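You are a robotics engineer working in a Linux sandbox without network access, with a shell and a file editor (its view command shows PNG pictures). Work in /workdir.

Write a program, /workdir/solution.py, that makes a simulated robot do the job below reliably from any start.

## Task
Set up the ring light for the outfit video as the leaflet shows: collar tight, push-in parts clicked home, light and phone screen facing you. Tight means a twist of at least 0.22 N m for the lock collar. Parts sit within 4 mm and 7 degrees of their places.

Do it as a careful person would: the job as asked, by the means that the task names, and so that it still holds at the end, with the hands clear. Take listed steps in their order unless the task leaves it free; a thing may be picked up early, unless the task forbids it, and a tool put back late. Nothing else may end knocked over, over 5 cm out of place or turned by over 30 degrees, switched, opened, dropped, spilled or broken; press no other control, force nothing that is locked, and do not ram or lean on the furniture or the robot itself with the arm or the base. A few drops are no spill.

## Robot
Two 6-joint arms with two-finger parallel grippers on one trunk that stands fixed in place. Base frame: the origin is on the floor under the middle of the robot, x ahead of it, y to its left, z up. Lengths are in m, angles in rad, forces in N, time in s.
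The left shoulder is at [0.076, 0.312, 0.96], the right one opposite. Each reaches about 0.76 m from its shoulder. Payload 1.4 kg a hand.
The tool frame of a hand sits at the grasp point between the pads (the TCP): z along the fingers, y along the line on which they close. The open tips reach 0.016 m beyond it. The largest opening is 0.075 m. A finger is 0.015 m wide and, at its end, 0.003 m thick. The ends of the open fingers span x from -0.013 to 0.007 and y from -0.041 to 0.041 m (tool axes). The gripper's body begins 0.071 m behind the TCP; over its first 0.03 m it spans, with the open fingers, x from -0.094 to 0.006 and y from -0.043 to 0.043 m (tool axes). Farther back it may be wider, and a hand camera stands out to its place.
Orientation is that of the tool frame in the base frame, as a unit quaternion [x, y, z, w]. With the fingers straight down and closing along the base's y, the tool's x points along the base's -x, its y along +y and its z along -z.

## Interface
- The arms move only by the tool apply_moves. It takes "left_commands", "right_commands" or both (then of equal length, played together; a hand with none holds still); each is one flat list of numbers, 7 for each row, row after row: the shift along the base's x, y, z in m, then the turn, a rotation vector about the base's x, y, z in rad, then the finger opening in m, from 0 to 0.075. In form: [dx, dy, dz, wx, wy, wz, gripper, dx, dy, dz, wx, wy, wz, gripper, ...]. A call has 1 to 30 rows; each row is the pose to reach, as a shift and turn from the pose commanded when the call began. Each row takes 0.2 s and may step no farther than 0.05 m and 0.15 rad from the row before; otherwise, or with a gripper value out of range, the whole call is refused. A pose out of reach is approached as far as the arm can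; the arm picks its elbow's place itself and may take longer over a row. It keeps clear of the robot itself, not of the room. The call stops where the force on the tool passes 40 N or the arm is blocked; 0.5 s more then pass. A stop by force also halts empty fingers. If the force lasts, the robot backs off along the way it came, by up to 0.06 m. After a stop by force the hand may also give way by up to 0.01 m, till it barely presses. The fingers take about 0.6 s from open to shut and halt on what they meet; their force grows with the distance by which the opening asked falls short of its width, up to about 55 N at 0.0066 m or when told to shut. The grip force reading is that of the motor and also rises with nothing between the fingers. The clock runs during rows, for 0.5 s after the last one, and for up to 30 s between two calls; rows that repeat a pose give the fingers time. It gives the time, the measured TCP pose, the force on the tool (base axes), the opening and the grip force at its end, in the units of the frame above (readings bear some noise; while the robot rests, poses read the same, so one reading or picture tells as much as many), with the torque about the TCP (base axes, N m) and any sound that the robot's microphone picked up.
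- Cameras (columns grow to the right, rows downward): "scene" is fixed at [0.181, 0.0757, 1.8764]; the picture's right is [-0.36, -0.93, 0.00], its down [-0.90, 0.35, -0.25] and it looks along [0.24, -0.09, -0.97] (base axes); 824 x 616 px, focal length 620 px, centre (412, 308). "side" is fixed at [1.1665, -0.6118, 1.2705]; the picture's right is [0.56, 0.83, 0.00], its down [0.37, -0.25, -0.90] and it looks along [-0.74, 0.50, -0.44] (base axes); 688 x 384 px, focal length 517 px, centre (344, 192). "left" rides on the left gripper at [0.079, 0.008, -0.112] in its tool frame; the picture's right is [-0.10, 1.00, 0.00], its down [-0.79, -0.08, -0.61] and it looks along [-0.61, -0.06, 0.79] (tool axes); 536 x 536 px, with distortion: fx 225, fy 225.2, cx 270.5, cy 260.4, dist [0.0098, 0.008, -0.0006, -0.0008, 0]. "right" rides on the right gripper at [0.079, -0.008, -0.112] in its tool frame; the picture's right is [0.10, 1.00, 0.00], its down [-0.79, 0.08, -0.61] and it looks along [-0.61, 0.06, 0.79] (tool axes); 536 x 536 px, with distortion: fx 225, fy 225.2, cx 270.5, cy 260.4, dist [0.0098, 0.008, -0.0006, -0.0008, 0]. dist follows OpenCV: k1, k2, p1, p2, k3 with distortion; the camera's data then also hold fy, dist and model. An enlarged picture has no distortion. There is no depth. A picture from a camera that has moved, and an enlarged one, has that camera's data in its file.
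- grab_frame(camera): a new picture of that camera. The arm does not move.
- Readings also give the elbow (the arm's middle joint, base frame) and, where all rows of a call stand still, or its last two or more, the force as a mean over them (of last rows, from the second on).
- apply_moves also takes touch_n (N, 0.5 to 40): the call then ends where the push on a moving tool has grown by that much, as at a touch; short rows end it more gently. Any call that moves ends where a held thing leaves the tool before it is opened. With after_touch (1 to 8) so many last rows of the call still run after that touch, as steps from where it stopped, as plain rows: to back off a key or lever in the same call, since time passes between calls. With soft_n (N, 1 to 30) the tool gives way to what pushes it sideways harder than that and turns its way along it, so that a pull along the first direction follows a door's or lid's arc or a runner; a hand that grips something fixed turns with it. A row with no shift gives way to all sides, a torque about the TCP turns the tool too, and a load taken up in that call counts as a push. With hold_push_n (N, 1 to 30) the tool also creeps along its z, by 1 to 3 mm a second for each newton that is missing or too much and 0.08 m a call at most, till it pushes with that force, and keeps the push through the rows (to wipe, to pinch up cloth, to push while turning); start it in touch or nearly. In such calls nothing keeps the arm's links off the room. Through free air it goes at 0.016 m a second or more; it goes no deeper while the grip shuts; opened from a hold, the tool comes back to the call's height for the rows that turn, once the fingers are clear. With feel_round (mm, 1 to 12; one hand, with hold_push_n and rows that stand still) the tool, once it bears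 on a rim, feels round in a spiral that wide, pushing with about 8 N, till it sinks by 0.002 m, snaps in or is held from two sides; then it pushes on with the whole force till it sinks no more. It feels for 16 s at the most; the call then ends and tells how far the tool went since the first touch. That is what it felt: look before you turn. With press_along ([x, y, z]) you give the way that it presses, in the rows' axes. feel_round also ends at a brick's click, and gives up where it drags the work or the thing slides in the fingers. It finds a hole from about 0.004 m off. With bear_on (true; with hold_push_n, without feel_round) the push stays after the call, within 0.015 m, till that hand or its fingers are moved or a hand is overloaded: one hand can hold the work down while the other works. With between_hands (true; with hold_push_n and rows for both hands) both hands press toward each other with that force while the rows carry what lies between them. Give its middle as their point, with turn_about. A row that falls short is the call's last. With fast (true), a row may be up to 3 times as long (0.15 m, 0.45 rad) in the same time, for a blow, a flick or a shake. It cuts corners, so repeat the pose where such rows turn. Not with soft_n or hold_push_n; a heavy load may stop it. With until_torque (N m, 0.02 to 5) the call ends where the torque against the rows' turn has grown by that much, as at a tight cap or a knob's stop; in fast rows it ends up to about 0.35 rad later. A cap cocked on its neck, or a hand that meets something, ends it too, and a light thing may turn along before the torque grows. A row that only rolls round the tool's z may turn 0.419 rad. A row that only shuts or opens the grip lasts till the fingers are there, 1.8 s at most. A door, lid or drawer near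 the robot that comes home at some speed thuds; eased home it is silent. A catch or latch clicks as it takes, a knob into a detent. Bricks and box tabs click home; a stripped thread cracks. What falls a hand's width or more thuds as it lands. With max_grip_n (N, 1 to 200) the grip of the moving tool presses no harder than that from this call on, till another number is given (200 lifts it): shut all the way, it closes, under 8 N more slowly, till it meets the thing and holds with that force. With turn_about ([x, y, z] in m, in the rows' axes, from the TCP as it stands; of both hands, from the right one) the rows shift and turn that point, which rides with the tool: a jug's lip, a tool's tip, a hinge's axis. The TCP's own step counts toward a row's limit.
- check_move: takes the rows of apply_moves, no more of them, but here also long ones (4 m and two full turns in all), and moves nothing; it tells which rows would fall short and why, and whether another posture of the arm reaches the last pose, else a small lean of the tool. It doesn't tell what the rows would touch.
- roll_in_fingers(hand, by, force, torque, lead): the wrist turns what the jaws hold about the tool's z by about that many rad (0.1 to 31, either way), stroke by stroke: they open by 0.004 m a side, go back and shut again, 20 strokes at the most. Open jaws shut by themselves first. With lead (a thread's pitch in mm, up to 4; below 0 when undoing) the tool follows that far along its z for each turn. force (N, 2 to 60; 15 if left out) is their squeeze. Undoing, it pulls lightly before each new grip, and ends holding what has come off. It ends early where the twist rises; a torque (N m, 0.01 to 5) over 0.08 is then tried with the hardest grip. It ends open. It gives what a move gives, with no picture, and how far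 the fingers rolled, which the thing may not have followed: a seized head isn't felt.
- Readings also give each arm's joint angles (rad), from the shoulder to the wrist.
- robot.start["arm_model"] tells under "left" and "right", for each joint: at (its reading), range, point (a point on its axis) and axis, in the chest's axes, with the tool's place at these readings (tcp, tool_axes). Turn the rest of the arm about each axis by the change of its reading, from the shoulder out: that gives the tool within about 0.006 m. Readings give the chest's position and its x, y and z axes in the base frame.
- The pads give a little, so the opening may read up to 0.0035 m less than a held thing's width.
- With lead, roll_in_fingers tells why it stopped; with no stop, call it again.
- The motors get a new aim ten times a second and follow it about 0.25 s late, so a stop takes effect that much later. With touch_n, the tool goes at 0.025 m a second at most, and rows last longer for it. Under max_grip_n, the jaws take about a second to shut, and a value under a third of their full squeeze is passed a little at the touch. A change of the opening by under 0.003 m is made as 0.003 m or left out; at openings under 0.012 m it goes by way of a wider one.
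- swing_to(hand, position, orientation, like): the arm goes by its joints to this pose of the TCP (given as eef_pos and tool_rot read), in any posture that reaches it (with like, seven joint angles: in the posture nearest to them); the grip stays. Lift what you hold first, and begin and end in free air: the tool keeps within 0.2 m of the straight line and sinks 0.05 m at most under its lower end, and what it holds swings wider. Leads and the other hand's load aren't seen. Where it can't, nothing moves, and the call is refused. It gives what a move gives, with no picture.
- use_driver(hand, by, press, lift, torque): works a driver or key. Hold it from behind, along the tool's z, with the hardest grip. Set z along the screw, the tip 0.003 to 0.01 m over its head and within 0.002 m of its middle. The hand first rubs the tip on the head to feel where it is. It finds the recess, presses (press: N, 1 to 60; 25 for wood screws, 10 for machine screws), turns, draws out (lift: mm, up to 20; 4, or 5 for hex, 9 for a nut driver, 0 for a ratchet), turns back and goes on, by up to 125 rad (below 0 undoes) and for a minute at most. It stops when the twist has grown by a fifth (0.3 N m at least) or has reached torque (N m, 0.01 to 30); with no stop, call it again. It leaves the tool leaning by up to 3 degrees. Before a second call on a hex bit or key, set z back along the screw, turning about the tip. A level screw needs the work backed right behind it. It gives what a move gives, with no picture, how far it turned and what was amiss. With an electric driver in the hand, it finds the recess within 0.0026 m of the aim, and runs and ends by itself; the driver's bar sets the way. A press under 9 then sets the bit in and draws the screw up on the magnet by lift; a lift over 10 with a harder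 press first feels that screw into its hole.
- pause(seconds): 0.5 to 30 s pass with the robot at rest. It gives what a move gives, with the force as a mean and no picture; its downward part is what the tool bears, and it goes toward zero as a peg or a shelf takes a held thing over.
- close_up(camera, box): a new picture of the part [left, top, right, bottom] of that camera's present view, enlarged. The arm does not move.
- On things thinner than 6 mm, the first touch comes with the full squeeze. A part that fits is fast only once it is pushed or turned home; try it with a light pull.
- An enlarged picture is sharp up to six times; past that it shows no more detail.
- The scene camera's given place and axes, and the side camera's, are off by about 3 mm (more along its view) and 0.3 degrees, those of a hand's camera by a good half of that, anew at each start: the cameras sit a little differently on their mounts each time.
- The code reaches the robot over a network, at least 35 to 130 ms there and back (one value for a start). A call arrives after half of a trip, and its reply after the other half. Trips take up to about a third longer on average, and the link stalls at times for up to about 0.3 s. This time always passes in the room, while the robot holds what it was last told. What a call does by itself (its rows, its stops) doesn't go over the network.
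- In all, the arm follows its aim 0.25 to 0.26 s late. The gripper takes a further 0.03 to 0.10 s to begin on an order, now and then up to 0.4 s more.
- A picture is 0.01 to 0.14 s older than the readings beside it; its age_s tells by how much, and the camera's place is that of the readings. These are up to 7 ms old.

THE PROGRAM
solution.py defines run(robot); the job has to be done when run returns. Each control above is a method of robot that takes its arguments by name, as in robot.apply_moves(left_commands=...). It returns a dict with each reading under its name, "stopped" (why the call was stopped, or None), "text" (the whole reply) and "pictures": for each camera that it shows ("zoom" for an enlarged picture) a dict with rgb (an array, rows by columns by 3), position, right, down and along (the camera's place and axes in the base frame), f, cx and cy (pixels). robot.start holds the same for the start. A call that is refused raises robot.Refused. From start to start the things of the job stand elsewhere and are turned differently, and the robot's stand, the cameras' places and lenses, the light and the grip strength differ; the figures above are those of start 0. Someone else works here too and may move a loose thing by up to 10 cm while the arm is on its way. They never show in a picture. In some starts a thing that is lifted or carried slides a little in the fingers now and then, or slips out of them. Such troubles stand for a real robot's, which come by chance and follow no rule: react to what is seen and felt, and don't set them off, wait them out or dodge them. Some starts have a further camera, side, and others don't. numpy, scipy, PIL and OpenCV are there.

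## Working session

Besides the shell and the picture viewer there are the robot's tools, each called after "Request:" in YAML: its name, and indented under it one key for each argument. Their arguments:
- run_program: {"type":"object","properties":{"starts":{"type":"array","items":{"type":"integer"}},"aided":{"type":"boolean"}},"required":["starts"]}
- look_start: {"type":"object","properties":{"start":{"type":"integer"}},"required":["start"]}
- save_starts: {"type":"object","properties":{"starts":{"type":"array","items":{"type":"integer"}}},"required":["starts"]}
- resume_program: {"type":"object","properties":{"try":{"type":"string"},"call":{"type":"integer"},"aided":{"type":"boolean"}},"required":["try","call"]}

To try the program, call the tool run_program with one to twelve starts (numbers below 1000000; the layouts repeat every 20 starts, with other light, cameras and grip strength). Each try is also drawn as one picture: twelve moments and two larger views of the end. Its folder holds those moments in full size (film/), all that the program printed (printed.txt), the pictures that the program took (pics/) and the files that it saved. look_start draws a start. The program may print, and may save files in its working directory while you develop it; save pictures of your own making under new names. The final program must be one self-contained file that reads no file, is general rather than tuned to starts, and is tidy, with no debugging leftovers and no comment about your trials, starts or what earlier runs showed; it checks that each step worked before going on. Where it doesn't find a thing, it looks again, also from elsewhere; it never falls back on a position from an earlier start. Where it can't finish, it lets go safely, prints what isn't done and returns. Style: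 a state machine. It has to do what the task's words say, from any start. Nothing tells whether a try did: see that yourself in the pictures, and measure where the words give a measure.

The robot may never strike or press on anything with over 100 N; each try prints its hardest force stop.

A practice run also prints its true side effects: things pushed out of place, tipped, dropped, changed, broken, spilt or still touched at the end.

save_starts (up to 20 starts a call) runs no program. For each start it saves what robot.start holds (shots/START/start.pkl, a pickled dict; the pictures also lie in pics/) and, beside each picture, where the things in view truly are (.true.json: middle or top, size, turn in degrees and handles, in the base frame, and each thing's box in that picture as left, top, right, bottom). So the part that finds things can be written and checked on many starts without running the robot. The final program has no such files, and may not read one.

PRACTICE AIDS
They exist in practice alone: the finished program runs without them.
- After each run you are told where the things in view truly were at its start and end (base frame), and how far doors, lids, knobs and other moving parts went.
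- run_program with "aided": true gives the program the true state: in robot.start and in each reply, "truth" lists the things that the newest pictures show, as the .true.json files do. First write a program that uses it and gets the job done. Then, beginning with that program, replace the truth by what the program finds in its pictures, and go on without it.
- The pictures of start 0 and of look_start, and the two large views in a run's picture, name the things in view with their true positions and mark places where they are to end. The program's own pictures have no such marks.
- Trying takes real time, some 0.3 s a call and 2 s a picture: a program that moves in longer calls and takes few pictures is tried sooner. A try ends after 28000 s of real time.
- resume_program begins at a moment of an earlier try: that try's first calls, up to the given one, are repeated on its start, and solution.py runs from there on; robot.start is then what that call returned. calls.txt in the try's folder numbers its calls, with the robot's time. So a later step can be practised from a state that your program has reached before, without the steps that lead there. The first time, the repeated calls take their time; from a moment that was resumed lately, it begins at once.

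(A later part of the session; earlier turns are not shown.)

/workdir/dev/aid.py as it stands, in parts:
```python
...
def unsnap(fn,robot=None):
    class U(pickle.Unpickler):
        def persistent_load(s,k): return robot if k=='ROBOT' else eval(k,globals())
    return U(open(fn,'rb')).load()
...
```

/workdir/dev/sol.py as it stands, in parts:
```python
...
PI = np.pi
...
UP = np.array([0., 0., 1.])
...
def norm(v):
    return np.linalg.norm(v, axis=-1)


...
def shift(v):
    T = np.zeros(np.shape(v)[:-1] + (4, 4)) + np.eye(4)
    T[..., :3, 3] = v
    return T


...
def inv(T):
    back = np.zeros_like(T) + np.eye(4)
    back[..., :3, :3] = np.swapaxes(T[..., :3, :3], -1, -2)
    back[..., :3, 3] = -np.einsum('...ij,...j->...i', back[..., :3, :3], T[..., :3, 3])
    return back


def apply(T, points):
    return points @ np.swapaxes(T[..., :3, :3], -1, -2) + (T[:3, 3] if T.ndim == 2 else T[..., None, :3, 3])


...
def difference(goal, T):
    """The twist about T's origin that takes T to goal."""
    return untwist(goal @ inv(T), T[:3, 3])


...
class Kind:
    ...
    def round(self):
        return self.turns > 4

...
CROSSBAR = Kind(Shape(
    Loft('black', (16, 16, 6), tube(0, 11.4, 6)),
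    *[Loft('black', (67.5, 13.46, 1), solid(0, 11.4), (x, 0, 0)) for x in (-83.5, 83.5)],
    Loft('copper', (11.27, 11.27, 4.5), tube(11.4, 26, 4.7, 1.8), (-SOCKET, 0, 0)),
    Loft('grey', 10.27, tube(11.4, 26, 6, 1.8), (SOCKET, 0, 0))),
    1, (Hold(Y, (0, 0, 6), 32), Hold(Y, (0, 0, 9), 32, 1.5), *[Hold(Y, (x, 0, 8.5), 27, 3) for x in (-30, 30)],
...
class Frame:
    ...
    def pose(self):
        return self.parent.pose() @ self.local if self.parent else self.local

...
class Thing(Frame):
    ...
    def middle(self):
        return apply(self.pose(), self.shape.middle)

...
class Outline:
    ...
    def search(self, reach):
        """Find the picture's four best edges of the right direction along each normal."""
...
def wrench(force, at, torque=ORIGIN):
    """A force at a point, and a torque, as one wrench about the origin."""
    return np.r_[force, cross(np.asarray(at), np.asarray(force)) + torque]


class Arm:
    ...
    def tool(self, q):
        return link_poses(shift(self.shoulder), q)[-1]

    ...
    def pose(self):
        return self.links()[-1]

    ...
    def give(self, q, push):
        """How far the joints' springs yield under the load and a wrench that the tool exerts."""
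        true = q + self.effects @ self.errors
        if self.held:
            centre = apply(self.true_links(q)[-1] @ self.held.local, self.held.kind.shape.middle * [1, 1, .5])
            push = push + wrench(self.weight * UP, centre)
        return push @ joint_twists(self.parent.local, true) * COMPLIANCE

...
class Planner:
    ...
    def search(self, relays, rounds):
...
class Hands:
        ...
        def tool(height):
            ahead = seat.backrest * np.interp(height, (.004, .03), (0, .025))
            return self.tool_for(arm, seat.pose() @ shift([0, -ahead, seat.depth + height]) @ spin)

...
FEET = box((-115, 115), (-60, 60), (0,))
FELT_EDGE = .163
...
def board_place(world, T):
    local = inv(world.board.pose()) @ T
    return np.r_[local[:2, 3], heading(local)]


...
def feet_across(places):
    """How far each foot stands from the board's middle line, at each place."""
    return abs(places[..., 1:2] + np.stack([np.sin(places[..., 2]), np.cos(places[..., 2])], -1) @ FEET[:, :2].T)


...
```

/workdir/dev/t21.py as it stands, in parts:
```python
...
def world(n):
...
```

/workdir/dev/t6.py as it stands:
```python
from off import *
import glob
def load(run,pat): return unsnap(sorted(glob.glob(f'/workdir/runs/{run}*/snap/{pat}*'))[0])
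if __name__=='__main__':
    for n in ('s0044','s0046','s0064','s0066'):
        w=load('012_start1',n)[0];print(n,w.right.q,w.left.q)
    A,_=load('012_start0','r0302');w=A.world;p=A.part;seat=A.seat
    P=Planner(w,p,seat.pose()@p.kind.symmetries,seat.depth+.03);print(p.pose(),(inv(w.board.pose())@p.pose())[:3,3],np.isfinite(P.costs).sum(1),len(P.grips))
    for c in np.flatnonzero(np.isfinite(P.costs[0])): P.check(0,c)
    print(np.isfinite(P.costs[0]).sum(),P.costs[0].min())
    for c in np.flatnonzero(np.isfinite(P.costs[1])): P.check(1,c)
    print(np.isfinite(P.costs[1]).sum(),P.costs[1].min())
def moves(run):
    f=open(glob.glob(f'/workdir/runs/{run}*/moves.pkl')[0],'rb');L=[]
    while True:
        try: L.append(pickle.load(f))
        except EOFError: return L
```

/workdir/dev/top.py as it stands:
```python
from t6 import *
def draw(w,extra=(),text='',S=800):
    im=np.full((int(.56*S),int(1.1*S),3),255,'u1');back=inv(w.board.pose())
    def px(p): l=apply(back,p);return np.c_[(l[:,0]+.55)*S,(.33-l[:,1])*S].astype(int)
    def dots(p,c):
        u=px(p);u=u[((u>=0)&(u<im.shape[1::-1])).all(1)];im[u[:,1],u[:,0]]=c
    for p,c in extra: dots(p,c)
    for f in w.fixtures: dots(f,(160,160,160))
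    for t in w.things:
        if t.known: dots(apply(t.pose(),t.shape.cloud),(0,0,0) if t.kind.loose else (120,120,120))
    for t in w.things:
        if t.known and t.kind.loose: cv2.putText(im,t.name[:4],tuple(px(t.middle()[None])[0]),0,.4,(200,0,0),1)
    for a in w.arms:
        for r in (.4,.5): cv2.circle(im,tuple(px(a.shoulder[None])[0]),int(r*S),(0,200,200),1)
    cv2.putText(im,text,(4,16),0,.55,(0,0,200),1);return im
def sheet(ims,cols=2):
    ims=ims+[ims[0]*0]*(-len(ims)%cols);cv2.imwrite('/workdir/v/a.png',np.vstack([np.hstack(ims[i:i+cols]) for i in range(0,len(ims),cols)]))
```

```bash
cd /workdir/dev; for r in 042_start57 042_start29; do grep -a "STATE\|RAISE\|SLIDE\|SETBACK\|SAYS\|microphone\|board\|drag\|PLAN" ../runs/$r/log.txt | cut -c1-200 | head -75; echo; done
```

```text
#0 STATE survey battery t 0.0 wall 0
#3   scene board ok  q0.57 s1 n674 moved [ 5.4  1.  -4.6] 0.2deg cpu0.3
#4   scene board BAD q0.42 s3 n674 moved [ 0.1 -1.7  2.5] 0.2deg cpu0.2
#5   scene board ok  q0.48 s4 n671 moved [ 0.3 -0.9 -4.9] 0.2deg cpu0.2
#18     spot microphone [ 718. -336.  738.] 0.62
#19   scene microphone ok  q0.62 s0 n220 moved [-1.7  1.4  4.4] 0.7deg err [-0.1 -7.2  4.2] cpu0.2
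#36 STATE place_base battery t 71.0 wall 88
#45 RAISE 3.0 [ 0.78  0.5   2.11  2.12 -2.62 -0.56] [ 0.03 -0.18 -0.07]
#46 RAISE 4.5 [ 0.66  0.81  2.04  3.4  -1.86  0.77] [-0.19 -0.09 -0.16]
#47 RAISE 6.0 [ 0.82 -0.44  1.85  2.63 -0.69 -3.4 ] [-0.15 -0.15 -0.25]
#48 RAISE 7.5 [ 0.39 -0.09  2.73  3.29  0.22 -3.64] [-0.11 -0.17 -0.16]
#49 RAISE 9.0 [-1.    0.02  2.66  2.72  6.87 -3.8 ] [-0.15 -0.14 -0.08]
#50 RAISE 10.5 [-0.62 -0.81  3.25  4.66  8.   -4.7 ] [-0.22 -0.14 -0.14]
#51 RAISE 12.0 [-0.07  0.25  5.51  9.85  4.55 -4.26] [-0.29 -0.05 -0.06]
#52 RAISE 13.5 [ 0.16  1.83  7.76 13.61  1.06 -0.99] [-0.35 -0.02  0.03]
#53 SAYS ['stopped in row 5 (right hand): the arm was blocked; the commanded pose is now the measured one']
#54   move right 5 drag slide at [532. -97. 785.] short [ 4.4  3.1 -0.1] 1.8deg F [ 0. -0. -1.] w30.6 push [ 3.  0. 13.]
#56 SAYS ['heard: thud']
#61   scene board ok  q0.55 s1 n530 moved [ 0.3  0.6 -1.3] 0.2deg cpu0.3
#62   scene board ok  q0.57 s3 n612 moved [ 0.7 -0.6 -0.4] 0.2deg cpu0.2
#62 STATE survey battery t 105.2 wall 131
#74   scene microphone BAD q0.24 s5 n219 moved [11.8  6.3  0.9] 16.0deg err [-358.2   29.1  730. ] cpu0.2
#75     spot microphone [427. 174. 738.] 0.20
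#76     spot microphone [ 925. -210.  738.] 0.20
#77     spot microphone [427. 225. 738.] 0.19
#78     spot microphone [427.  90. 738.] 0.19
#79   scene microphone ok  q0.72 s6 n42 moved [ -0.3 -30.5  -4. ] 8.2deg err [-639.8  573.9  728.3] cpu0.2
#80 STATE place_base battery t 105.2 wall 154
#82 PLAN battery 0/1:r1>0 w 0.05 cpu0.2
#100 STATE place_base battery t 138.6 wall 189
#111   move left 6 drag slide at [ 548. -130.  780.] short [-4.5 -9.1 -0.4] 2.7deg F [ 2. -3. -0.] w30.3 push [ 5.  1. -0.]
#112 SLIDE miss [13.91 -4.05 -1.29] tilt [-0.01  0.    1.  ] z 0.7298245726453706 False
#113   move left 6 drag slide at [ 568. -134.  776.] short [10.4 -3.2  3.9] 3.5deg F [-5.  1.  0.] w31.2 push [ 4.  2. -0.]
#114 SLIDE miss [  5.24   6.55 183.96] tilt [-0.01 -0.    1.  ] z 0.7284501824597097 False
#115   move left 6 drag slide at [ 599. -124.  775.] short [18.6 11.7  4.7] 4.3deg F [-13.   2.   6.] w34.2 push [ 3.  3. -0.]
#116 SLIDE miss [ -1.62  13.24 297.  ] tilt [-0.01 -0.    1.  ] z 0.7280499630461321 True
#122   scene board ok  q0.56 s1 n539 moved [ 2.  -1.3 -0.8] 0.1deg cpu0.3
#123   scene board ok  q0.57 s1 n650 moved [ 0.4 -0.5 -0.3] 0.1deg cpu0.2
#123 STATE survey battery t 177.7 wall 239
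#136 STATE place_base battery t 177.7 wall 254
#145   move left 6 drag slide at [ 591. -125.  780.] short [ -5.7 -13.5  -0.3] 1.3deg F [-3.  1.  2.] w30.9 push [ 4.  3. -0.]
#146 SLIDE miss [17.34 -9.07 79.44] tilt [-0.01 -0.    1.  ] z 0.7292250316563379 False
#147   move left 6 drag slide at [ 601. -117.  778.] short [ 2.3 -4.4  2.2] 1.8deg F [-5.  1.  2.] w33.9 push [ 2.  4. -0.]
#148 SLIDE miss [ 2.87 14.16 31.17] tilt [ 0.04 -0.03  1.  ] z 0.7295299539441952 False
#149   move left 6 drag slide at [ 614. -100.  776.] short [10.4 10.3  3.6] 2.8deg F [-7.  1.  2.] w35.7 push [ 1.  4. -0.]
#150 SLIDE miss [ -3.64   8.78 340.02] tilt [-0.   -0.01  1.  ] z 0.7271255543083165 True
#156   scene board ok  q0.57 s1 n536 moved [ 0.5  0.2 -0.6] 0.1deg cpu0.2
#157   scene board ok  q0.57 s1 n646 moved [ 0.4 -0.5 -0.3] 0.1deg cpu0.2
#157 STATE survey battery t 212.7 wall 295
#170 STATE place_base battery t 212.7 wall 310
#178 SAYS ['stopped in row 7 (left hand): the arm was blocked; the commanded pose is now the measured one']
#179   move left 6 drag slide at [ 584. -123.  781.] short [-13.6 -12.3  -2.3] 3.8deg F [ 1.  0. -0.] w30.6 push [-7. -6.  0.]
#186   scene board ok  q0.57 s1 n539 moved [-1.  -0.5 -0.5] 0.1deg cpu0.3
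#187   scene board ok  q0.57 s1 n646 moved [ 0.3 -0.4 -0.3] 0.1deg cpu0.2
#187 STATE survey battery t 242.6 wall 340
#200 STATE place_base battery t 242.6 wall 353
#208   move left 5 drag slide at [ 585. -115.  781.] short [-10.1  -9.2  -2.1] 0.9deg F [-5.  2.  3.] w30.3 push [ 2.  4. -0.]
#209 SLIDE miss [ 15.32 -13.7   57.36] tilt [-0.01 -0.    1.  ] z 0.7272460258483019 False
#210   move left 5 drag slide at [ 579. -103.  782.] short [-7.8 -7.9 -2.7] 0.8deg F [-4.  2.  3.] w30.9 push [ 1.  4. -0.]
#211 SLIDE miss [ 5.04  3.37 84.81] tilt [-0.   -0.01  1.  ] z 0.7271510175433827 False
#212   move left 5 drag slide at [ 561. -105.  780.] short [ 2.9  9.2 -0.7] 3.6deg F [ 1. 10.  5.] w30.6 push [-9. -2.  0.]
#213 SLIDE miss [-14.56  15.7   86.65] tilt [0. 0. 1.] z 0.7269477489388606 False
#214   move left 5 drag slide at [ 538. -106.  781.] short [-5.   8.5 -1.9] 3.5deg F [6. 5. 2.] w30.9 push [-9. -2.  0.]
#215 SLIDE miss [-5.39 -4.45 37.35] tilt [0. 0. 1.] z 0.7276020700683272 False
#216   move left 2 drag slide at [ 533. -105.  780.] short [-3.1 11.9 -1.1] 3.7deg F [7. 4. 2.] w30.6 push [-9. -2.  0.]
#217 SLIDE miss [-5.5   0.27 25.2 ] tilt [0. 0. 1.] z 0.7274509108641876 False
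#223   scene board ok  q0.57 s1 n538 moved [-1.9  0.6 -0.5] 0.0deg cpu0.3
#224   scene board ok  q0.57 s1 n649 moved [ 0.3 -0.3 -0.3] 0.1deg cpu0.2
#224 STATE survey battery t 279.7 wall 398
#237 STATE place_base battery t 279.7 wall 413
#238 STATE fetch battery t 279.7 wall 414
#238 PLAN battery 0/2:r5>5 w 0.05 cpu1.0
#247 STATE insert battery t 296.7 wall 428
#265 SAYS ['heard: snap']
#269 STATE inspect battery t 325.9 wall 468

#0 STATE survey battery t 0.0 wall 0
#3   scene board ok  q0.59 s1 n679 moved [-11.7  -1.7  -4. ] 0.5deg cpu0.3
#4   scene board ok  q0.51 s1 n673 moved [-0.   0.3 -2.4] 0.1deg cpu0.2
#5   scene board ok  q0.56 s1 n671 moved [ 0.2 -0.8 -0.4] 0.2deg cpu0.1
#17     spot microphone [ 571. -381.  738.] 0.75
#18   scene microphone ok  q0.58 s0 n296 moved [0.2 1.9 3.9] 6.3deg err [ 9.8 -1.9  3.7] cpu0.3
#33 STATE place_base battery t 62.4 wall 80
#35 PLAN crossbar 1/4:l1>0 w 0.032 cpu0.9
#56 STATE place_base battery t 104.2 wall 132
#63 RAISE 3.0 [ 0.6   0.08  2.31 -0.87 -3.29  0.84] [ 0.08 -0.64 -0.02]
#64 RAISE 4.5 [ 0.88 -0.29  2.51 -1.65 -4.95  0.43] [ 0.03 -0.5  -0.03]
#65 RAISE 6.0 [ 1.86 -0.75  4.13 -3.36 -8.6   0.41] [ 0.21 -0.43  0.04]
#66 RAISE 7.5 [ 1.94 -0.55  4.13 -3.36 -8.6   0.82] [ 0.37 -0.29  0.03]
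#67 SAYS ['stopped in row 2 (left hand): the arm was blocked; the commanded pose is now the measured one']
#68 RAISE 9.0 [-0.39  0.21 -0.27  0.81  1.64  0.05] [-0.08 -0.24 -0.09]
#69   move left 5 drag slide at [536. 110. 787.] short [-13.9  -1.3  -1.8] 3.3deg F [  8.   0. -12.] w30.7 push [-3. -0.  9.]
#70 SLIDE miss [  2.88 -16.11 -22.54] tilt [ 0.   -0.01  1.  ] z 0.7355349191907015 False
#76   scene board ok  q0.53 s9 n540 moved [-16.5   1.8  -1.2] 1.7deg cpu0.3
#77   scene board ok  q0.58 s1 n628 moved [ 0.2 -0.7 -0.3] 0.1deg cpu0.2
#77 STATE survey battery t 133.9 wall 170
#89   scene microphone ok  q0.59 s1 n295 moved [-4.3  4.1  0.4] 1.8deg err [ 8.3 -3.   0.5] cpu0.2
#90 STATE place_base battery t 133.9 wall 192
#97 RAISE 3.0 [ 0.66 -0.05  1.87 -0.15 -3.1   0.9 ] [ 0.17 -0.25  0.05]
#98 RAISE 4.5 [ 0.81 -0.19  2.29 -1.62 -3.94  2.17] [ 0.21 -0.03  0.09]
#99 RAISE 6.0 [ 1.29  0.12  3.2  -2.44 -5.64  3.17] [0.4  0.   0.15]
#100 RAISE 7.5 [ 1.89 -0.3   3.81 -2.21 -7.38  1.52] [ 0.34 -0.09  0.07]
#101 RAISE 9.0 [ 2.21 -0.53  4.77 -4.16 -9.22  2.78] [ 0.38 -0.1   0.06]
#102 SAYS ['stopped in row 2 (left hand): the arm was blocked; the commanded pose is now the measured one']
#103 RAISE 10.5 [-0.45  0.01 -0.15 -1.82  3.44  0.31] [-0.05  0.    0.04]
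#104   move left 4 drag slide at [511. 108. 786.] short [-8.1  4.3 -3. ] 2.9deg F [  5.  -2. -13.] w30.7 push [-3. -0. 10.]
#105 SLIDE miss [ -1.96  -9.82 -30.58] tilt [-0.01 -0.01  1.  ] z 0.7342061645098941 False
#111   scene board ok  q0.60 s0 n525 moved [-0.8  0.4 -0.1] 0.1deg cpu0.2
#112   scene board ok  q0.58 s1 n629 moved [ 0.1 -0.6 -0.4] 0.1deg cpu0.2
#112 STATE survey battery t 167.8 wall 231
#124   scene microphone ok  q0.58 s0 n296 moved [-0.2  0.4  0.4] 0.5deg err [ 8.  -2.8  0.4] cpu0.2
#125 STATE place_base battery t 167.8 wall 245
#127 PLAN battery 0/1:r1>0 w 0.05 cpu0.1
#145 STATE place_base battery t 198.4 wall 277
#147 PLAN collar 2/5:r18>18 w 0.038 cpu1.4
#168 STATE place_base battery t 227.4 wall 317
#178   move right 6 drag slide at [467.  74. 778.] short [-3.4 -2.2  1.5] 0.8deg F [9. 8. 1.] w30.7 push [-6. -6.  0.]
#179 SLIDE miss [  4.76  -2.95 -17.26] tilt [0.02 0.   1.  ] z 0.7276891662534029 False
#180   move right 6 drag slide at [469.  50. 781.] short [-1.5 -1.7 -2.3] 0.8deg F [ 1.  3. -1.] w31.3 push [ 5. -0.  0.]
#181 SLIDE miss [ -0.18  -3.86 -79.17] tilt [-0.01  0.    1.  ] z 0.7296342843737907 False
#182   move right 6 drag slide at [488.  43. 778.] short [14.9 -9.2 -0.2] 5.1deg F [-2.  2.  1.] w33.2 push [ 4. -2.  0.]
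#183 SLIDE miss [  -1.35    6.14 -184.22] tilt [-0.01  0.01  1.  ] z 0.7292056015593764 False
#184   move right 6 drag slide at [513.  30. 776.] short [ 23.1 -16.5   2. ] 6.9deg F [-8.  1.  5.] w34.4 push [ 3. -3.  0.]
#185 SLIDE miss [  -0.35   12.25 -239.2 ] tilt [-0.    0.01  1.  ] z 0.7280224559146038 True
#191   scene board ok  q0.60 s1 n533 moved [-3.6 -4.1 -0.2] 0.0deg cpu0.3
#192   scene board ok  q0.56 s1 n645 moved [ 0.1 -0.4 -0.2] 0.1deg cpu0.2
#192 STATE survey battery t 262.8 wall 379
#204   scene microphone ok  q0.59 s0 n295 moved [-1.3 -3.7  0.3] 0.1deg err [ 8.  -2.4  0.2] cpu0.2
#205 STATE place_base battery t 262.8 wall 394
#212   move right 6 drag slide at [509.  20. 780.] short [-0.4 -3.6 -2. ] 2.1deg F [-6.  0.  3.] w31.0 push [ 3. -3.  0.]
#213 SLIDE miss [   0.64   -4.   -123.49] tilt [-0.    0.01  1.  ] z 0.7279558233071305 False
#214   move right 5 drag slide at [517.   3. 779.] short [  7.5 -14.2  -1.1] 3.6deg F [-3.  5.  4.] w33.2 push [ 2. -4.  0.]
#215 SLIDE miss [   0.9     3.08 -168.76] tilt [-0.    0.01  1.  ] z 0.728328995870059 False
#216   move right 5 drag slide at [525. -13. 778.] short [ 10.5 -24.3  -1. ] 5.5deg F [-8.  2.  1.] w33.5 push [ 1. -4.  0.]
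#217 SLIDE miss [   5.68    6.96 -222.61] tilt [-0.    0.01  1.  ] z 0.7272410035754634 False
#218   move right 5 drag slide at [536. -33. 781.] short [  8.2 -33.6  -3.1] 6.3deg F [-9.  3.  4.] w32.5 push [ 1. -5.  0.]
#219 SLIDE miss [   8.3     5.53 -237.76] tilt [-0.    0.02  1.  ] z 0.727048930218341 False
#220 SAYS ['stopped in row 8 (right hand): the arm was blocked; the commanded pose is now the measured one']
#221   move right 5 drag slide at [514. -61. 784.] short [ -4.2 -30.4  -5.9] 5.8deg F [-1. -1.  1.] w30.4 push [-8. -4. -0.]
#228   scene board ok  q0.60 s1 n543 moved [-2.2 -3.1 -0.2] 0.2deg cpu0.2
#229   scene board ok  q0.56 s1 n647 moved [ 0.  -0.4 -0.3] 0.1deg cpu0.2
#229 STATE survey battery t 301.8 wall 458
#241   scene microphone ok  q0.57 s0 n297 moved [-1.6 -3.2  0.3] 0.5deg err [ 8.4 -2.6  0.1] cpu0.2
#242 STATE place_base battery t 301.8 wall 473
#250   move right 5 drag slide at [488. -80. 778.] short [ 2.2 -3.2  0.4] 1.5deg F [ 9.  6. -0.] w30.7 push [-8. -4. -0.]
#251 SLIDE miss [ -1.     1.14 -37.72] tilt [0.01 0.02 1.  ] z 0.7270252498574122 False
#252   move right 4 drag slide at [463. -95. 778.] short [-0.7 -4.3 -0.6] 1.4deg F [8. 4. 1.] w30.7 push [-8. -4. -0.]
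#253 SLIDE miss [ 1.73 -4.31  6.98] tilt [0.01 0.02 1.  ] z 0.7271554687091706 False
#259   scene board ok  q0.63 s0 n561 moved [-2.5 -1.5 -0.1] 0.2deg cpu0.2
#260   scene board ok  q0.58 s0 n652 moved [-0.  -0.3 -0.2] 0.1deg cpu0.2
#260 STATE survey battery t 331.0 wall 509
```

```bash
cd /workdir/dev; cat > /tmp/e.py <<'E'
from top import *
import aid,glob,re
def qs(run,n,side):
    for l in open(f'/workdir/runs/{run}/raw.txt'):
        if l.startswith(f'#{n} '):
            a=np.array(eval(re.search(side+r'_joint angles: (\[.*?\])',l).group(1)));s=1 if side=='left' else -1
            return np.array([a[0], a[1], a[3], a[4], a[5] - PI / 2, a[6]]) * [-s, 1, 1, 1, -s, -s],l
for run,sn,side,L in (('042_start29',56,'left',((66,7.5),(66,9))),('042_start29',90,'left',((101,9),(101,10.5))),('042_start57',36,'right',((51,12),(52,13.5)))):
    A,_=aid.unsnap(glob.glob(f'/workdir/runs/{run}/snap/r{sn:04d}*')[0]);w=A.world;arm=getattr(w,side);b=A.base
    place=board_place(w,b.pose());toward = FEET[feet_across(place) > FELT_EDGE].mean(0)
    for n,f in L:
        q,l=qs(run,n,side);g=arm.give(q,wrench(f*UP,apply(b.pose(),toward*.35)));d=difference(arm.tool(q+g),arm.tool(q))
        print(run,n,f,'q',q,'give',g,'lead',d[:3]*1e3,'%.0f mm %.2f rad'%(norm(d[:3])*1e3,norm(d[3:])))
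E
./py /tmp/e.py; grep -a "^#6[3-9] \|^#10[1-4] " ../runs/042_start29/raw.txt | sed 's/right_.*//' | cut -c1-330;  grep -a "^#5[0-4] " ../runs/042_start57/raw.txt | sed 's/left_.*left_elbow//' | cut -c1-420; sed -n 60,70p ../runs/042_start29/calls.txt; sed -n 44,56p ../runs/042_start57/calls.txt
```

```text
042_start29 66 7.5 q [-0.44  0.8   1.61  0.05 -0.3  -0.36] give [ 0.   -0.06 -0.04 -0.13 -0.   -0.02] lead [ 40.88 -19.46  61.85] 77 mm 0.23 rad
042_start29 66 9 q [-0.44  0.8   1.61  0.05 -0.3  -0.36] give [ 0.   -0.07 -0.04 -0.15 -0.   -0.03] lead [ 47.98 -22.84  75.41] 92 mm 0.27 rad
042_start29 101 9 q [-0.46  0.72  1.77 -0.04 -0.32 -0.39] give [ 0.   -0.07 -0.04 -0.16 -0.01 -0.03] lead [ 48.32 -22.85  72.85] 90 mm 0.28 rad
042_start29 101 10.5 q [-0.46  0.72  1.77 -0.04 -0.32 -0.39] give [ 0.   -0.08 -0.05 -0.18 -0.01 -0.03] lead [ 55.11 -26.03  86.33] 106 mm 0.32 rad
042_start57 51 12 q [ 0.52  0.66  1.94 -0.2   0.3   0.4 ] give [-0.   -0.08 -0.05 -0.14 -0.02  0.04] lead [43.78 29.59 73.9 ] 91 mm 0.27 rad
042_start57 52 13.5 q [ 0.52  0.66  1.94 -0.2   0.3   0.4 ] give [-0.   -0.08 -0.05 -0.15 -0.02  0.04] lead [48.1  32.43 84.55] 103 mm 0.30 rad
#63 apply_moves clock: 116.2 | left_eef_pos: [0.5554, 0.1031, 0.7881] | left_tool_rot: [-0.011, 0.935, 0.002, 0.354] | left_ft_force: [-0.4, -0.6, -6.3] | left_ft_torque: [0.08, -0.64, -0.02] | left_width: 0.0307 | left_grasp_force: 55.0 | left_joint angles: [0.442, 0.801, 0.0, 1.616, 0.056, 1.869, 0.361] | left_elbow: [0.2499, 
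#64 apply_moves clock: 117.4 | left_eef_pos: [0.5554, 0.1027, 0.7883] | left_tool_rot: [-0.011, 0.935, 0.002, 0.354] | left_ft_force: [-1.7, 1.4, -7.9] | left_ft_torque: [0.03, -0.5, -0.03] | left_width: 0.0307 | left_grasp_force: 55.0 | left_joint angles: [0.443, 0.801, 0.0, 1.616, 0.054, 1.869, 0.361] | left_elbow: [0.2489, 0.
#65 apply_moves clock: 118.5 | left_eef_pos: [0.5562, 0.1026, 0.7892] | left_tool_rot: [-0.011, 0.935, 0.001, 0.355] | left_ft_force: [-0.4, 0.4, -10.8] | left_ft_torque: [0.21, -0.43, 0.04] | left_width: 0.0307 | left_grasp_force: 55.3 | left_joint angles: [0.443, 0.799, 0.0, 1.614, 0.054, 1.869, 0.361] | left_elbow: [0.2489, 0
#66 apply_moves clock: 119.5 | left_eef_pos: [0.5563, 0.1027, 0.7897] | left_tool_rot: [-0.011, 0.934, 0.001, 0.356] | left_ft_force: [-1.0, 0.4, -12.1] | left_ft_torque: [0.37, -0.29, 0.03] | left_width: 0.0307 | left_grasp_force: 54.6 | left_joint angles: [0.442, 0.799, 0.0, 1.614, 0.054, 1.869, 0.361] | left_elbow: [0.2489, 0
#67 apply_moves clock: 121.0 | left_eef_pos: [0.5545, 0.1027, 0.7861] | left_tool_rot: [-0.01, 0.936, 0.003, 0.352] | left_ft_force: [-0.8, 0.4, -1.2] | left_ft_torque: [-0.21, -0.77, -0.16] | left_width: 0.0307 | left_grasp_force: 54.5 | left_joint angles: [0.443, 0.805, 0.0, 1.616, 0.056, 1.868, 0.361] | left_elbow: [0.25, 0.2
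#68 swing_to clock: 122.0 | left_eef_pos: [0.5542, 0.1023, 0.7857] | left_tool_rot: [-0.01, 0.936, 0.002, 0.351] | left_ft_force: [0.5, 0.1, 0.6] | left_ft_torque: [-0.08, -0.24, -0.09] | left_width: 0.0307 | left_grasp_force: 55.0 | left_joint angles: [0.443, 0.806, 0.0, 1.616, 0.056, 1.868, 0.361] | left_elbow: [0.25, 0.21, 1.
#69 apply_moves clock: 123.8 | left_eef_pos: [0.5301, 0.1032, 0.7919] | left_tool_rot: [-0.02, 0.924, -0.006, 0.381] | left_ft_force: [8.0, 0.5, -12.1] | left_ft_torque: [0.14, -0.13, 0.08] | left_width: 0.0307 | left_grasp_force: 54.2 | left_joint angles: [0.469, 0.705, 0.0, 1.817, -0.103, 1.897, 0.389] | left_elbow: [0.23, 0.2
#101 apply_moves clock: 153.9 | left_eef_pos: [0.533, 0.1081, 0.791] | left_tool_rot: [-0.022, 0.931, 0.0, 0.365] | left_ft_force: [-2.8, 0.9, -13.0] | left_ft_torque: [0.38, -0.1, 0.06] | left_width: 0.0307 | left_grasp_force: 54.6 | left_joint angles: [0.457, 0.719, 0.0, 1.77, -0.035, 1.89, 0.389] | left_elbow: [0.2342, 0.2139
#102 apply_moves clock: 155.4 | left_eef_pos: [0.5304, 0.1077, 0.7869] | left_tool_rot: [-0.019, 0.933, 0.0, 0.359] | left_ft_force: [0.8, -1.2, -2.5] | left_ft_torque: [0.17, -0.05, 0.07] | left_width: 0.0307 | left_grasp_force: 55.1 | left_joint angles: [0.459, 0.726, 0.0, 1.77, -0.03, 1.887, 0.389] | left_elbow: [0.2349, 0.21
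#103 swing_to clock: 156.3 | left_eef_pos: [0.5306, 0.1079, 0.7863] | left_tool_rot: [-0.02, 0.933, 0.001, 0.359] | left_ft_force: [-0.3, -0.9, 1.1] | left_ft_torque: [-0.05, 0.0, 0.04] | left_width: 0.0307 | left_grasp_force: 54.2 | left_joint angles: [0.457, 0.728, 0.0, 1.772, -0.033, 1.885, 0.389] | left_elbow: [0.235, 0.2139
#104 apply_moves clock: 157.8 | left_eef_pos: [0.5062, 0.1028, 0.7916] | left_tool_rot: [-0.03, 0.926, -0.009, 0.377] | left_ft_force: [5.2, -2.1, -13.4] | left_ft_torque: [0.24, -0.19, 0.12] | left_width: 0.0307 | left_grasp_force: 54.9 | left_joint angles: [0.496, 0.648, 0.0, 1.918, -0.131, 1.916, 0.435] | left_elbow: [0.2182,
#50 apply_moves clock: 89.6 | : [0.025, 0.2671, 1.2151] | right_eef_pos: [0.5013, -0.087, 0.7828] | right_tool_rot: [0.001, 0.924, 0.033, 0.38] | right_ft_force: [2.7, 1.5, -11.7] | right_ft_torque: [-0.22, -0.14, -0.14] | right_width: 0.0309 | right_grasp_force: 54.3 | right_joint angles: [0.517, 0.668, 0.0, 1.943, -0.204, 1.873, 0.401] | right_elbow: [0.2203, -0.209, 1.1671] | right joints allow a turn about the to
#51 apply_moves clock: 90.6 | : [0.025, 0.2671, 1.2151] | right_eef_pos: [0.5012, -0.0856, 0.7845] | right_tool_rot: [0.0, 0.924, 0.034, 0.381] | right_ft_force: [4.2, 3.2, -14.4] | right_ft_torque: [-0.29, -0.05, -0.06] | right_width: 0.0309 | right_grasp_force: 54.0 | right_joint angles: [0.518, 0.663, 0.0, 1.943, -0.204, 1.871, 0.403] | right_elbow: [0.2189, -0.2091, 1.168] | right joints allow a turn about the to
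#52 apply_moves clock: 91.5 | : [0.025, 0.2671, 1.2151] | right_eef_pos: [0.5016, -0.0839, 0.7872] | right_tool_rot: [-0.001, 0.923, 0.037, 0.384] | right_ft_force: [2.1, 1.3, -13.7] | right_ft_torque: [-0.35, -0.02, 0.03] | right_width: 0.0309 | right_grasp_force: 53.5 | right_joint angles: [0.522, 0.658, 0.0, 1.943, -0.204, 1.869, 0.403] | right_elbow: [0.217, -0.2099, 1.1691] | right joints allow a turn about the 
#53 apply_moves clock: 93.6 | : [0.025, 0.2671, 1.2151] | right_eef_pos: [0.5362, -0.0891, 0.7835] | right_tool_rot: [-0.004, 0.93, 0.031, 0.367] | right_ft_force: [2.4, 1.0, -4.3] | right_ft_torque: [-0.23, 0.13, 0.07] | right_width: 0.0306 | right_grasp_force: 54.3 | right_joint angles: [0.468, 0.754, 0.0, 1.752, -0.082, 1.826, 0.363] | right_elbow: [0.2389, -0.209, 1.1521] | right joints allow a turn about the too
#54 swing_to clock: 94.4 | : [0.025, 0.2671, 1.2151] | right_eef_pos: [0.5359, -0.089, 0.7829] | right_tool_rot: [-0.004, 0.93, 0.031, 0.366] | right_ft_force: [0.0, -0.1, -1.4] | right_ft_torque: [-0.08, -0.01, 0.0] | right_width: 0.0306 | right_grasp_force: 53.7 | right_joint angles: [0.469, 0.756, 0.0, 1.752, -0.08, 1.827, 0.363] | right_elbow: [0.2389, -0.209, 1.1521] | stops so far: 1
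60 112.1 s close_up
61 113.8 s apply_moves
62 115.2 s apply_moves
63 116.2 s apply_moves
64 117.4 s apply_moves
65 118.5 s apply_moves
66 119.5 s apply_moves
67 121.0 s apply_moves
68 122.0 s swing_to
69 123.8 s apply_moves
70 123.8 s close_up
44 83.8 s apply_moves
45 84.7 s apply_moves
46 85.7 s apply_moves
47 86.7 s apply_moves
48 87.7 s apply_moves
49 88.6 s apply_moves
50 89.6 s apply_moves
51 90.6 s apply_moves
52 91.5 s apply_moves
53 93.6 s apply_moves
54 94.4 s swing_to
55 94.5 s close_up
56 95.8 s swing_to
```

```bash
cd /workdir/dev; cat > /tmp/f.py <<'E'
from t21 import *
for n in range(20,40):
    A,w=world(n);s=''
    for t in A.parts.values():
        T=t.pose();p=board_place(w,shift(t.middle()))
        if t.kind.loose and t is not A.base and t.kind is not CROSSBAR:
            tilt=np.degrees(np.arccos(T[2,2]));ax=(inv(w.board.pose())@T)[:2,2]
            roll=t.kind.round and 20<tilt<160
            edge=min(.44-abs(p[0]),.165-abs(p[1]))
            if roll or edge<.015: s+=f' | {t.name[:5]}{"*" if roll else ""} {(p[:2]*1e3).round()} edge{edge*1e3:.0f} tilt{tilt:.0f}'+(f' ax{np.degrees(np.arctan2(ax[1],ax[0]))%180:.0f}' if roll else '')
    print(n%20,s)
E
./py /tmp/f.py
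```

```text
0  | secon [ 207. -155.] edge10 tilt0 | knob [454. -33.] edge-14 tilt0 | winds* [351.  82.] edge83 tilt90 ax173 | micro* [148. 149.] edge16 tilt93 ax163
1  | batte [ 372. -150.] edge15 tilt0 | remot [244. 224.] edge-59 tilt88 | winds* [ 224. -133.] edge32 tilt92 ax131 | micro* [425.  -8.] edge15 tilt91 ax141
2  | colla* [441.  14.] edge-1 tilt28 ax1 | knob [ 317. -166.] edge-1 tilt0 | winds* [300.  28.] edge137 tilt93 ax128 | micro* [210. 189.] edge-24 tilt96 ax34
3  | secon [ 265. -172.] edge-7 tilt23 | winds* [227. 133.] edge32 tilt91 ax180 | micro* [436. -93.] edge4 tilt90 ax107
4  | secon [448. -39.] edge-8 tilt15 | knob [ 188. -196.] edge-31 tilt0 | winds* [286. 141.] edge24 tilt92 ax24 | micro* [156. 157.] edge8 tilt91 ax80
5  | winds* [366.  90.] edge74 tilt90 ax53 | micro* [163. -29.] edge136 tilt90 ax105
6  | winds* [277.  63.] edge102 tilt77 ax127 | micro* [354. 149.] edge16 tilt95 ax162
7  | remot [157. 193.] edge-28 tilt54 | knob [ 171. -161.] edge4 tilt0 | winds* [270. 113.] edge52 tilt90 ax79 | micro* [459. -42.] edge-19 tilt78 ax10
8  | secon [489. -36.] edge-49 tilt0 | remot [253. 163.] edge2 tilt0 | knob [ 157. -180.] edge-15 tilt0 | winds* [374. 102.] edge63 tilt92 ax138 | micro* [214. 144.] edge21 tilt91 ax90
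9  | remot [ 325. -158.] edge7 tilt0 | winds* [491. 124.] edge-51 tilt94 ax155 | micro* [380.  71.] edge60 tilt91 ax177
10  | secon [ 252. -183.] edge-18 tilt17 | winds* [ 208. -117.] edge48 tilt72 ax20 | micro* [424.   2.] edge16 tilt90 ax67
11  | secon [264. 178.] edge-13 tilt13 | knob [200. 159.] edge6 tilt0 | winds* [517. -51.] edge-77 tilt94 ax67 | micro* [ 256. -190.] edge-25 tilt90 ax21
12  | remot [372. 151.] edge14 tilt0 | winds* [472.   6.] edge-32 tilt92 ax14 | micro* [ 339. -186.] edge-21 tilt90 ax5
13  | colla [ 129. -156.] edge9 tilt0 | winds* [330. 158.] edge7 tilt88 ax89 | micro* [342.  18.] edge98 tilt90 ax55
14  | winds* [319.  31.] edge121 tilt91 ax76 | micro* [536.  63.] edge-96 tilt91 ax124
15  | colla [ 182. -182.] edge-17 tilt15 | winds* [314. -58.] edge107 tilt92 ax66 | micro* [ 294. -122.] edge43 tilt89 ax176
16  | colla [431.  71.] edge9 tilt0 | winds* [357.  22.] edge83 tilt69 ax101 | micro* [ 282. -123.] edge42 tilt89 ax78
17  | secon [455.  20.] edge-15 tilt17 | colla* [214. 168.] edge-3 tilt25 ax90 | knob [ 271. -183.] edge-18 tilt0 | winds* [ 368. -102.] edge63 tilt89 ax129 | micro* [278. 157.] edge8 tilt93 ax165
18  | remot [234. 264.] edge-99 tilt0 | knob* [ 218. -184.] edge-19 tilt87 ax87 | winds* [172. -50.] edge115 tilt92 ax74 | micro* [177.  34.] edge131 tilt91 ax42
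19  | colla [488.   0.] edge-48 tilt0 | knob [ 303. -157.] edge8 tilt0 | winds* [177.  44.] edge121 tilt91 ax85 | micro* [293. 123.] edge42 tilt90 ax6
```

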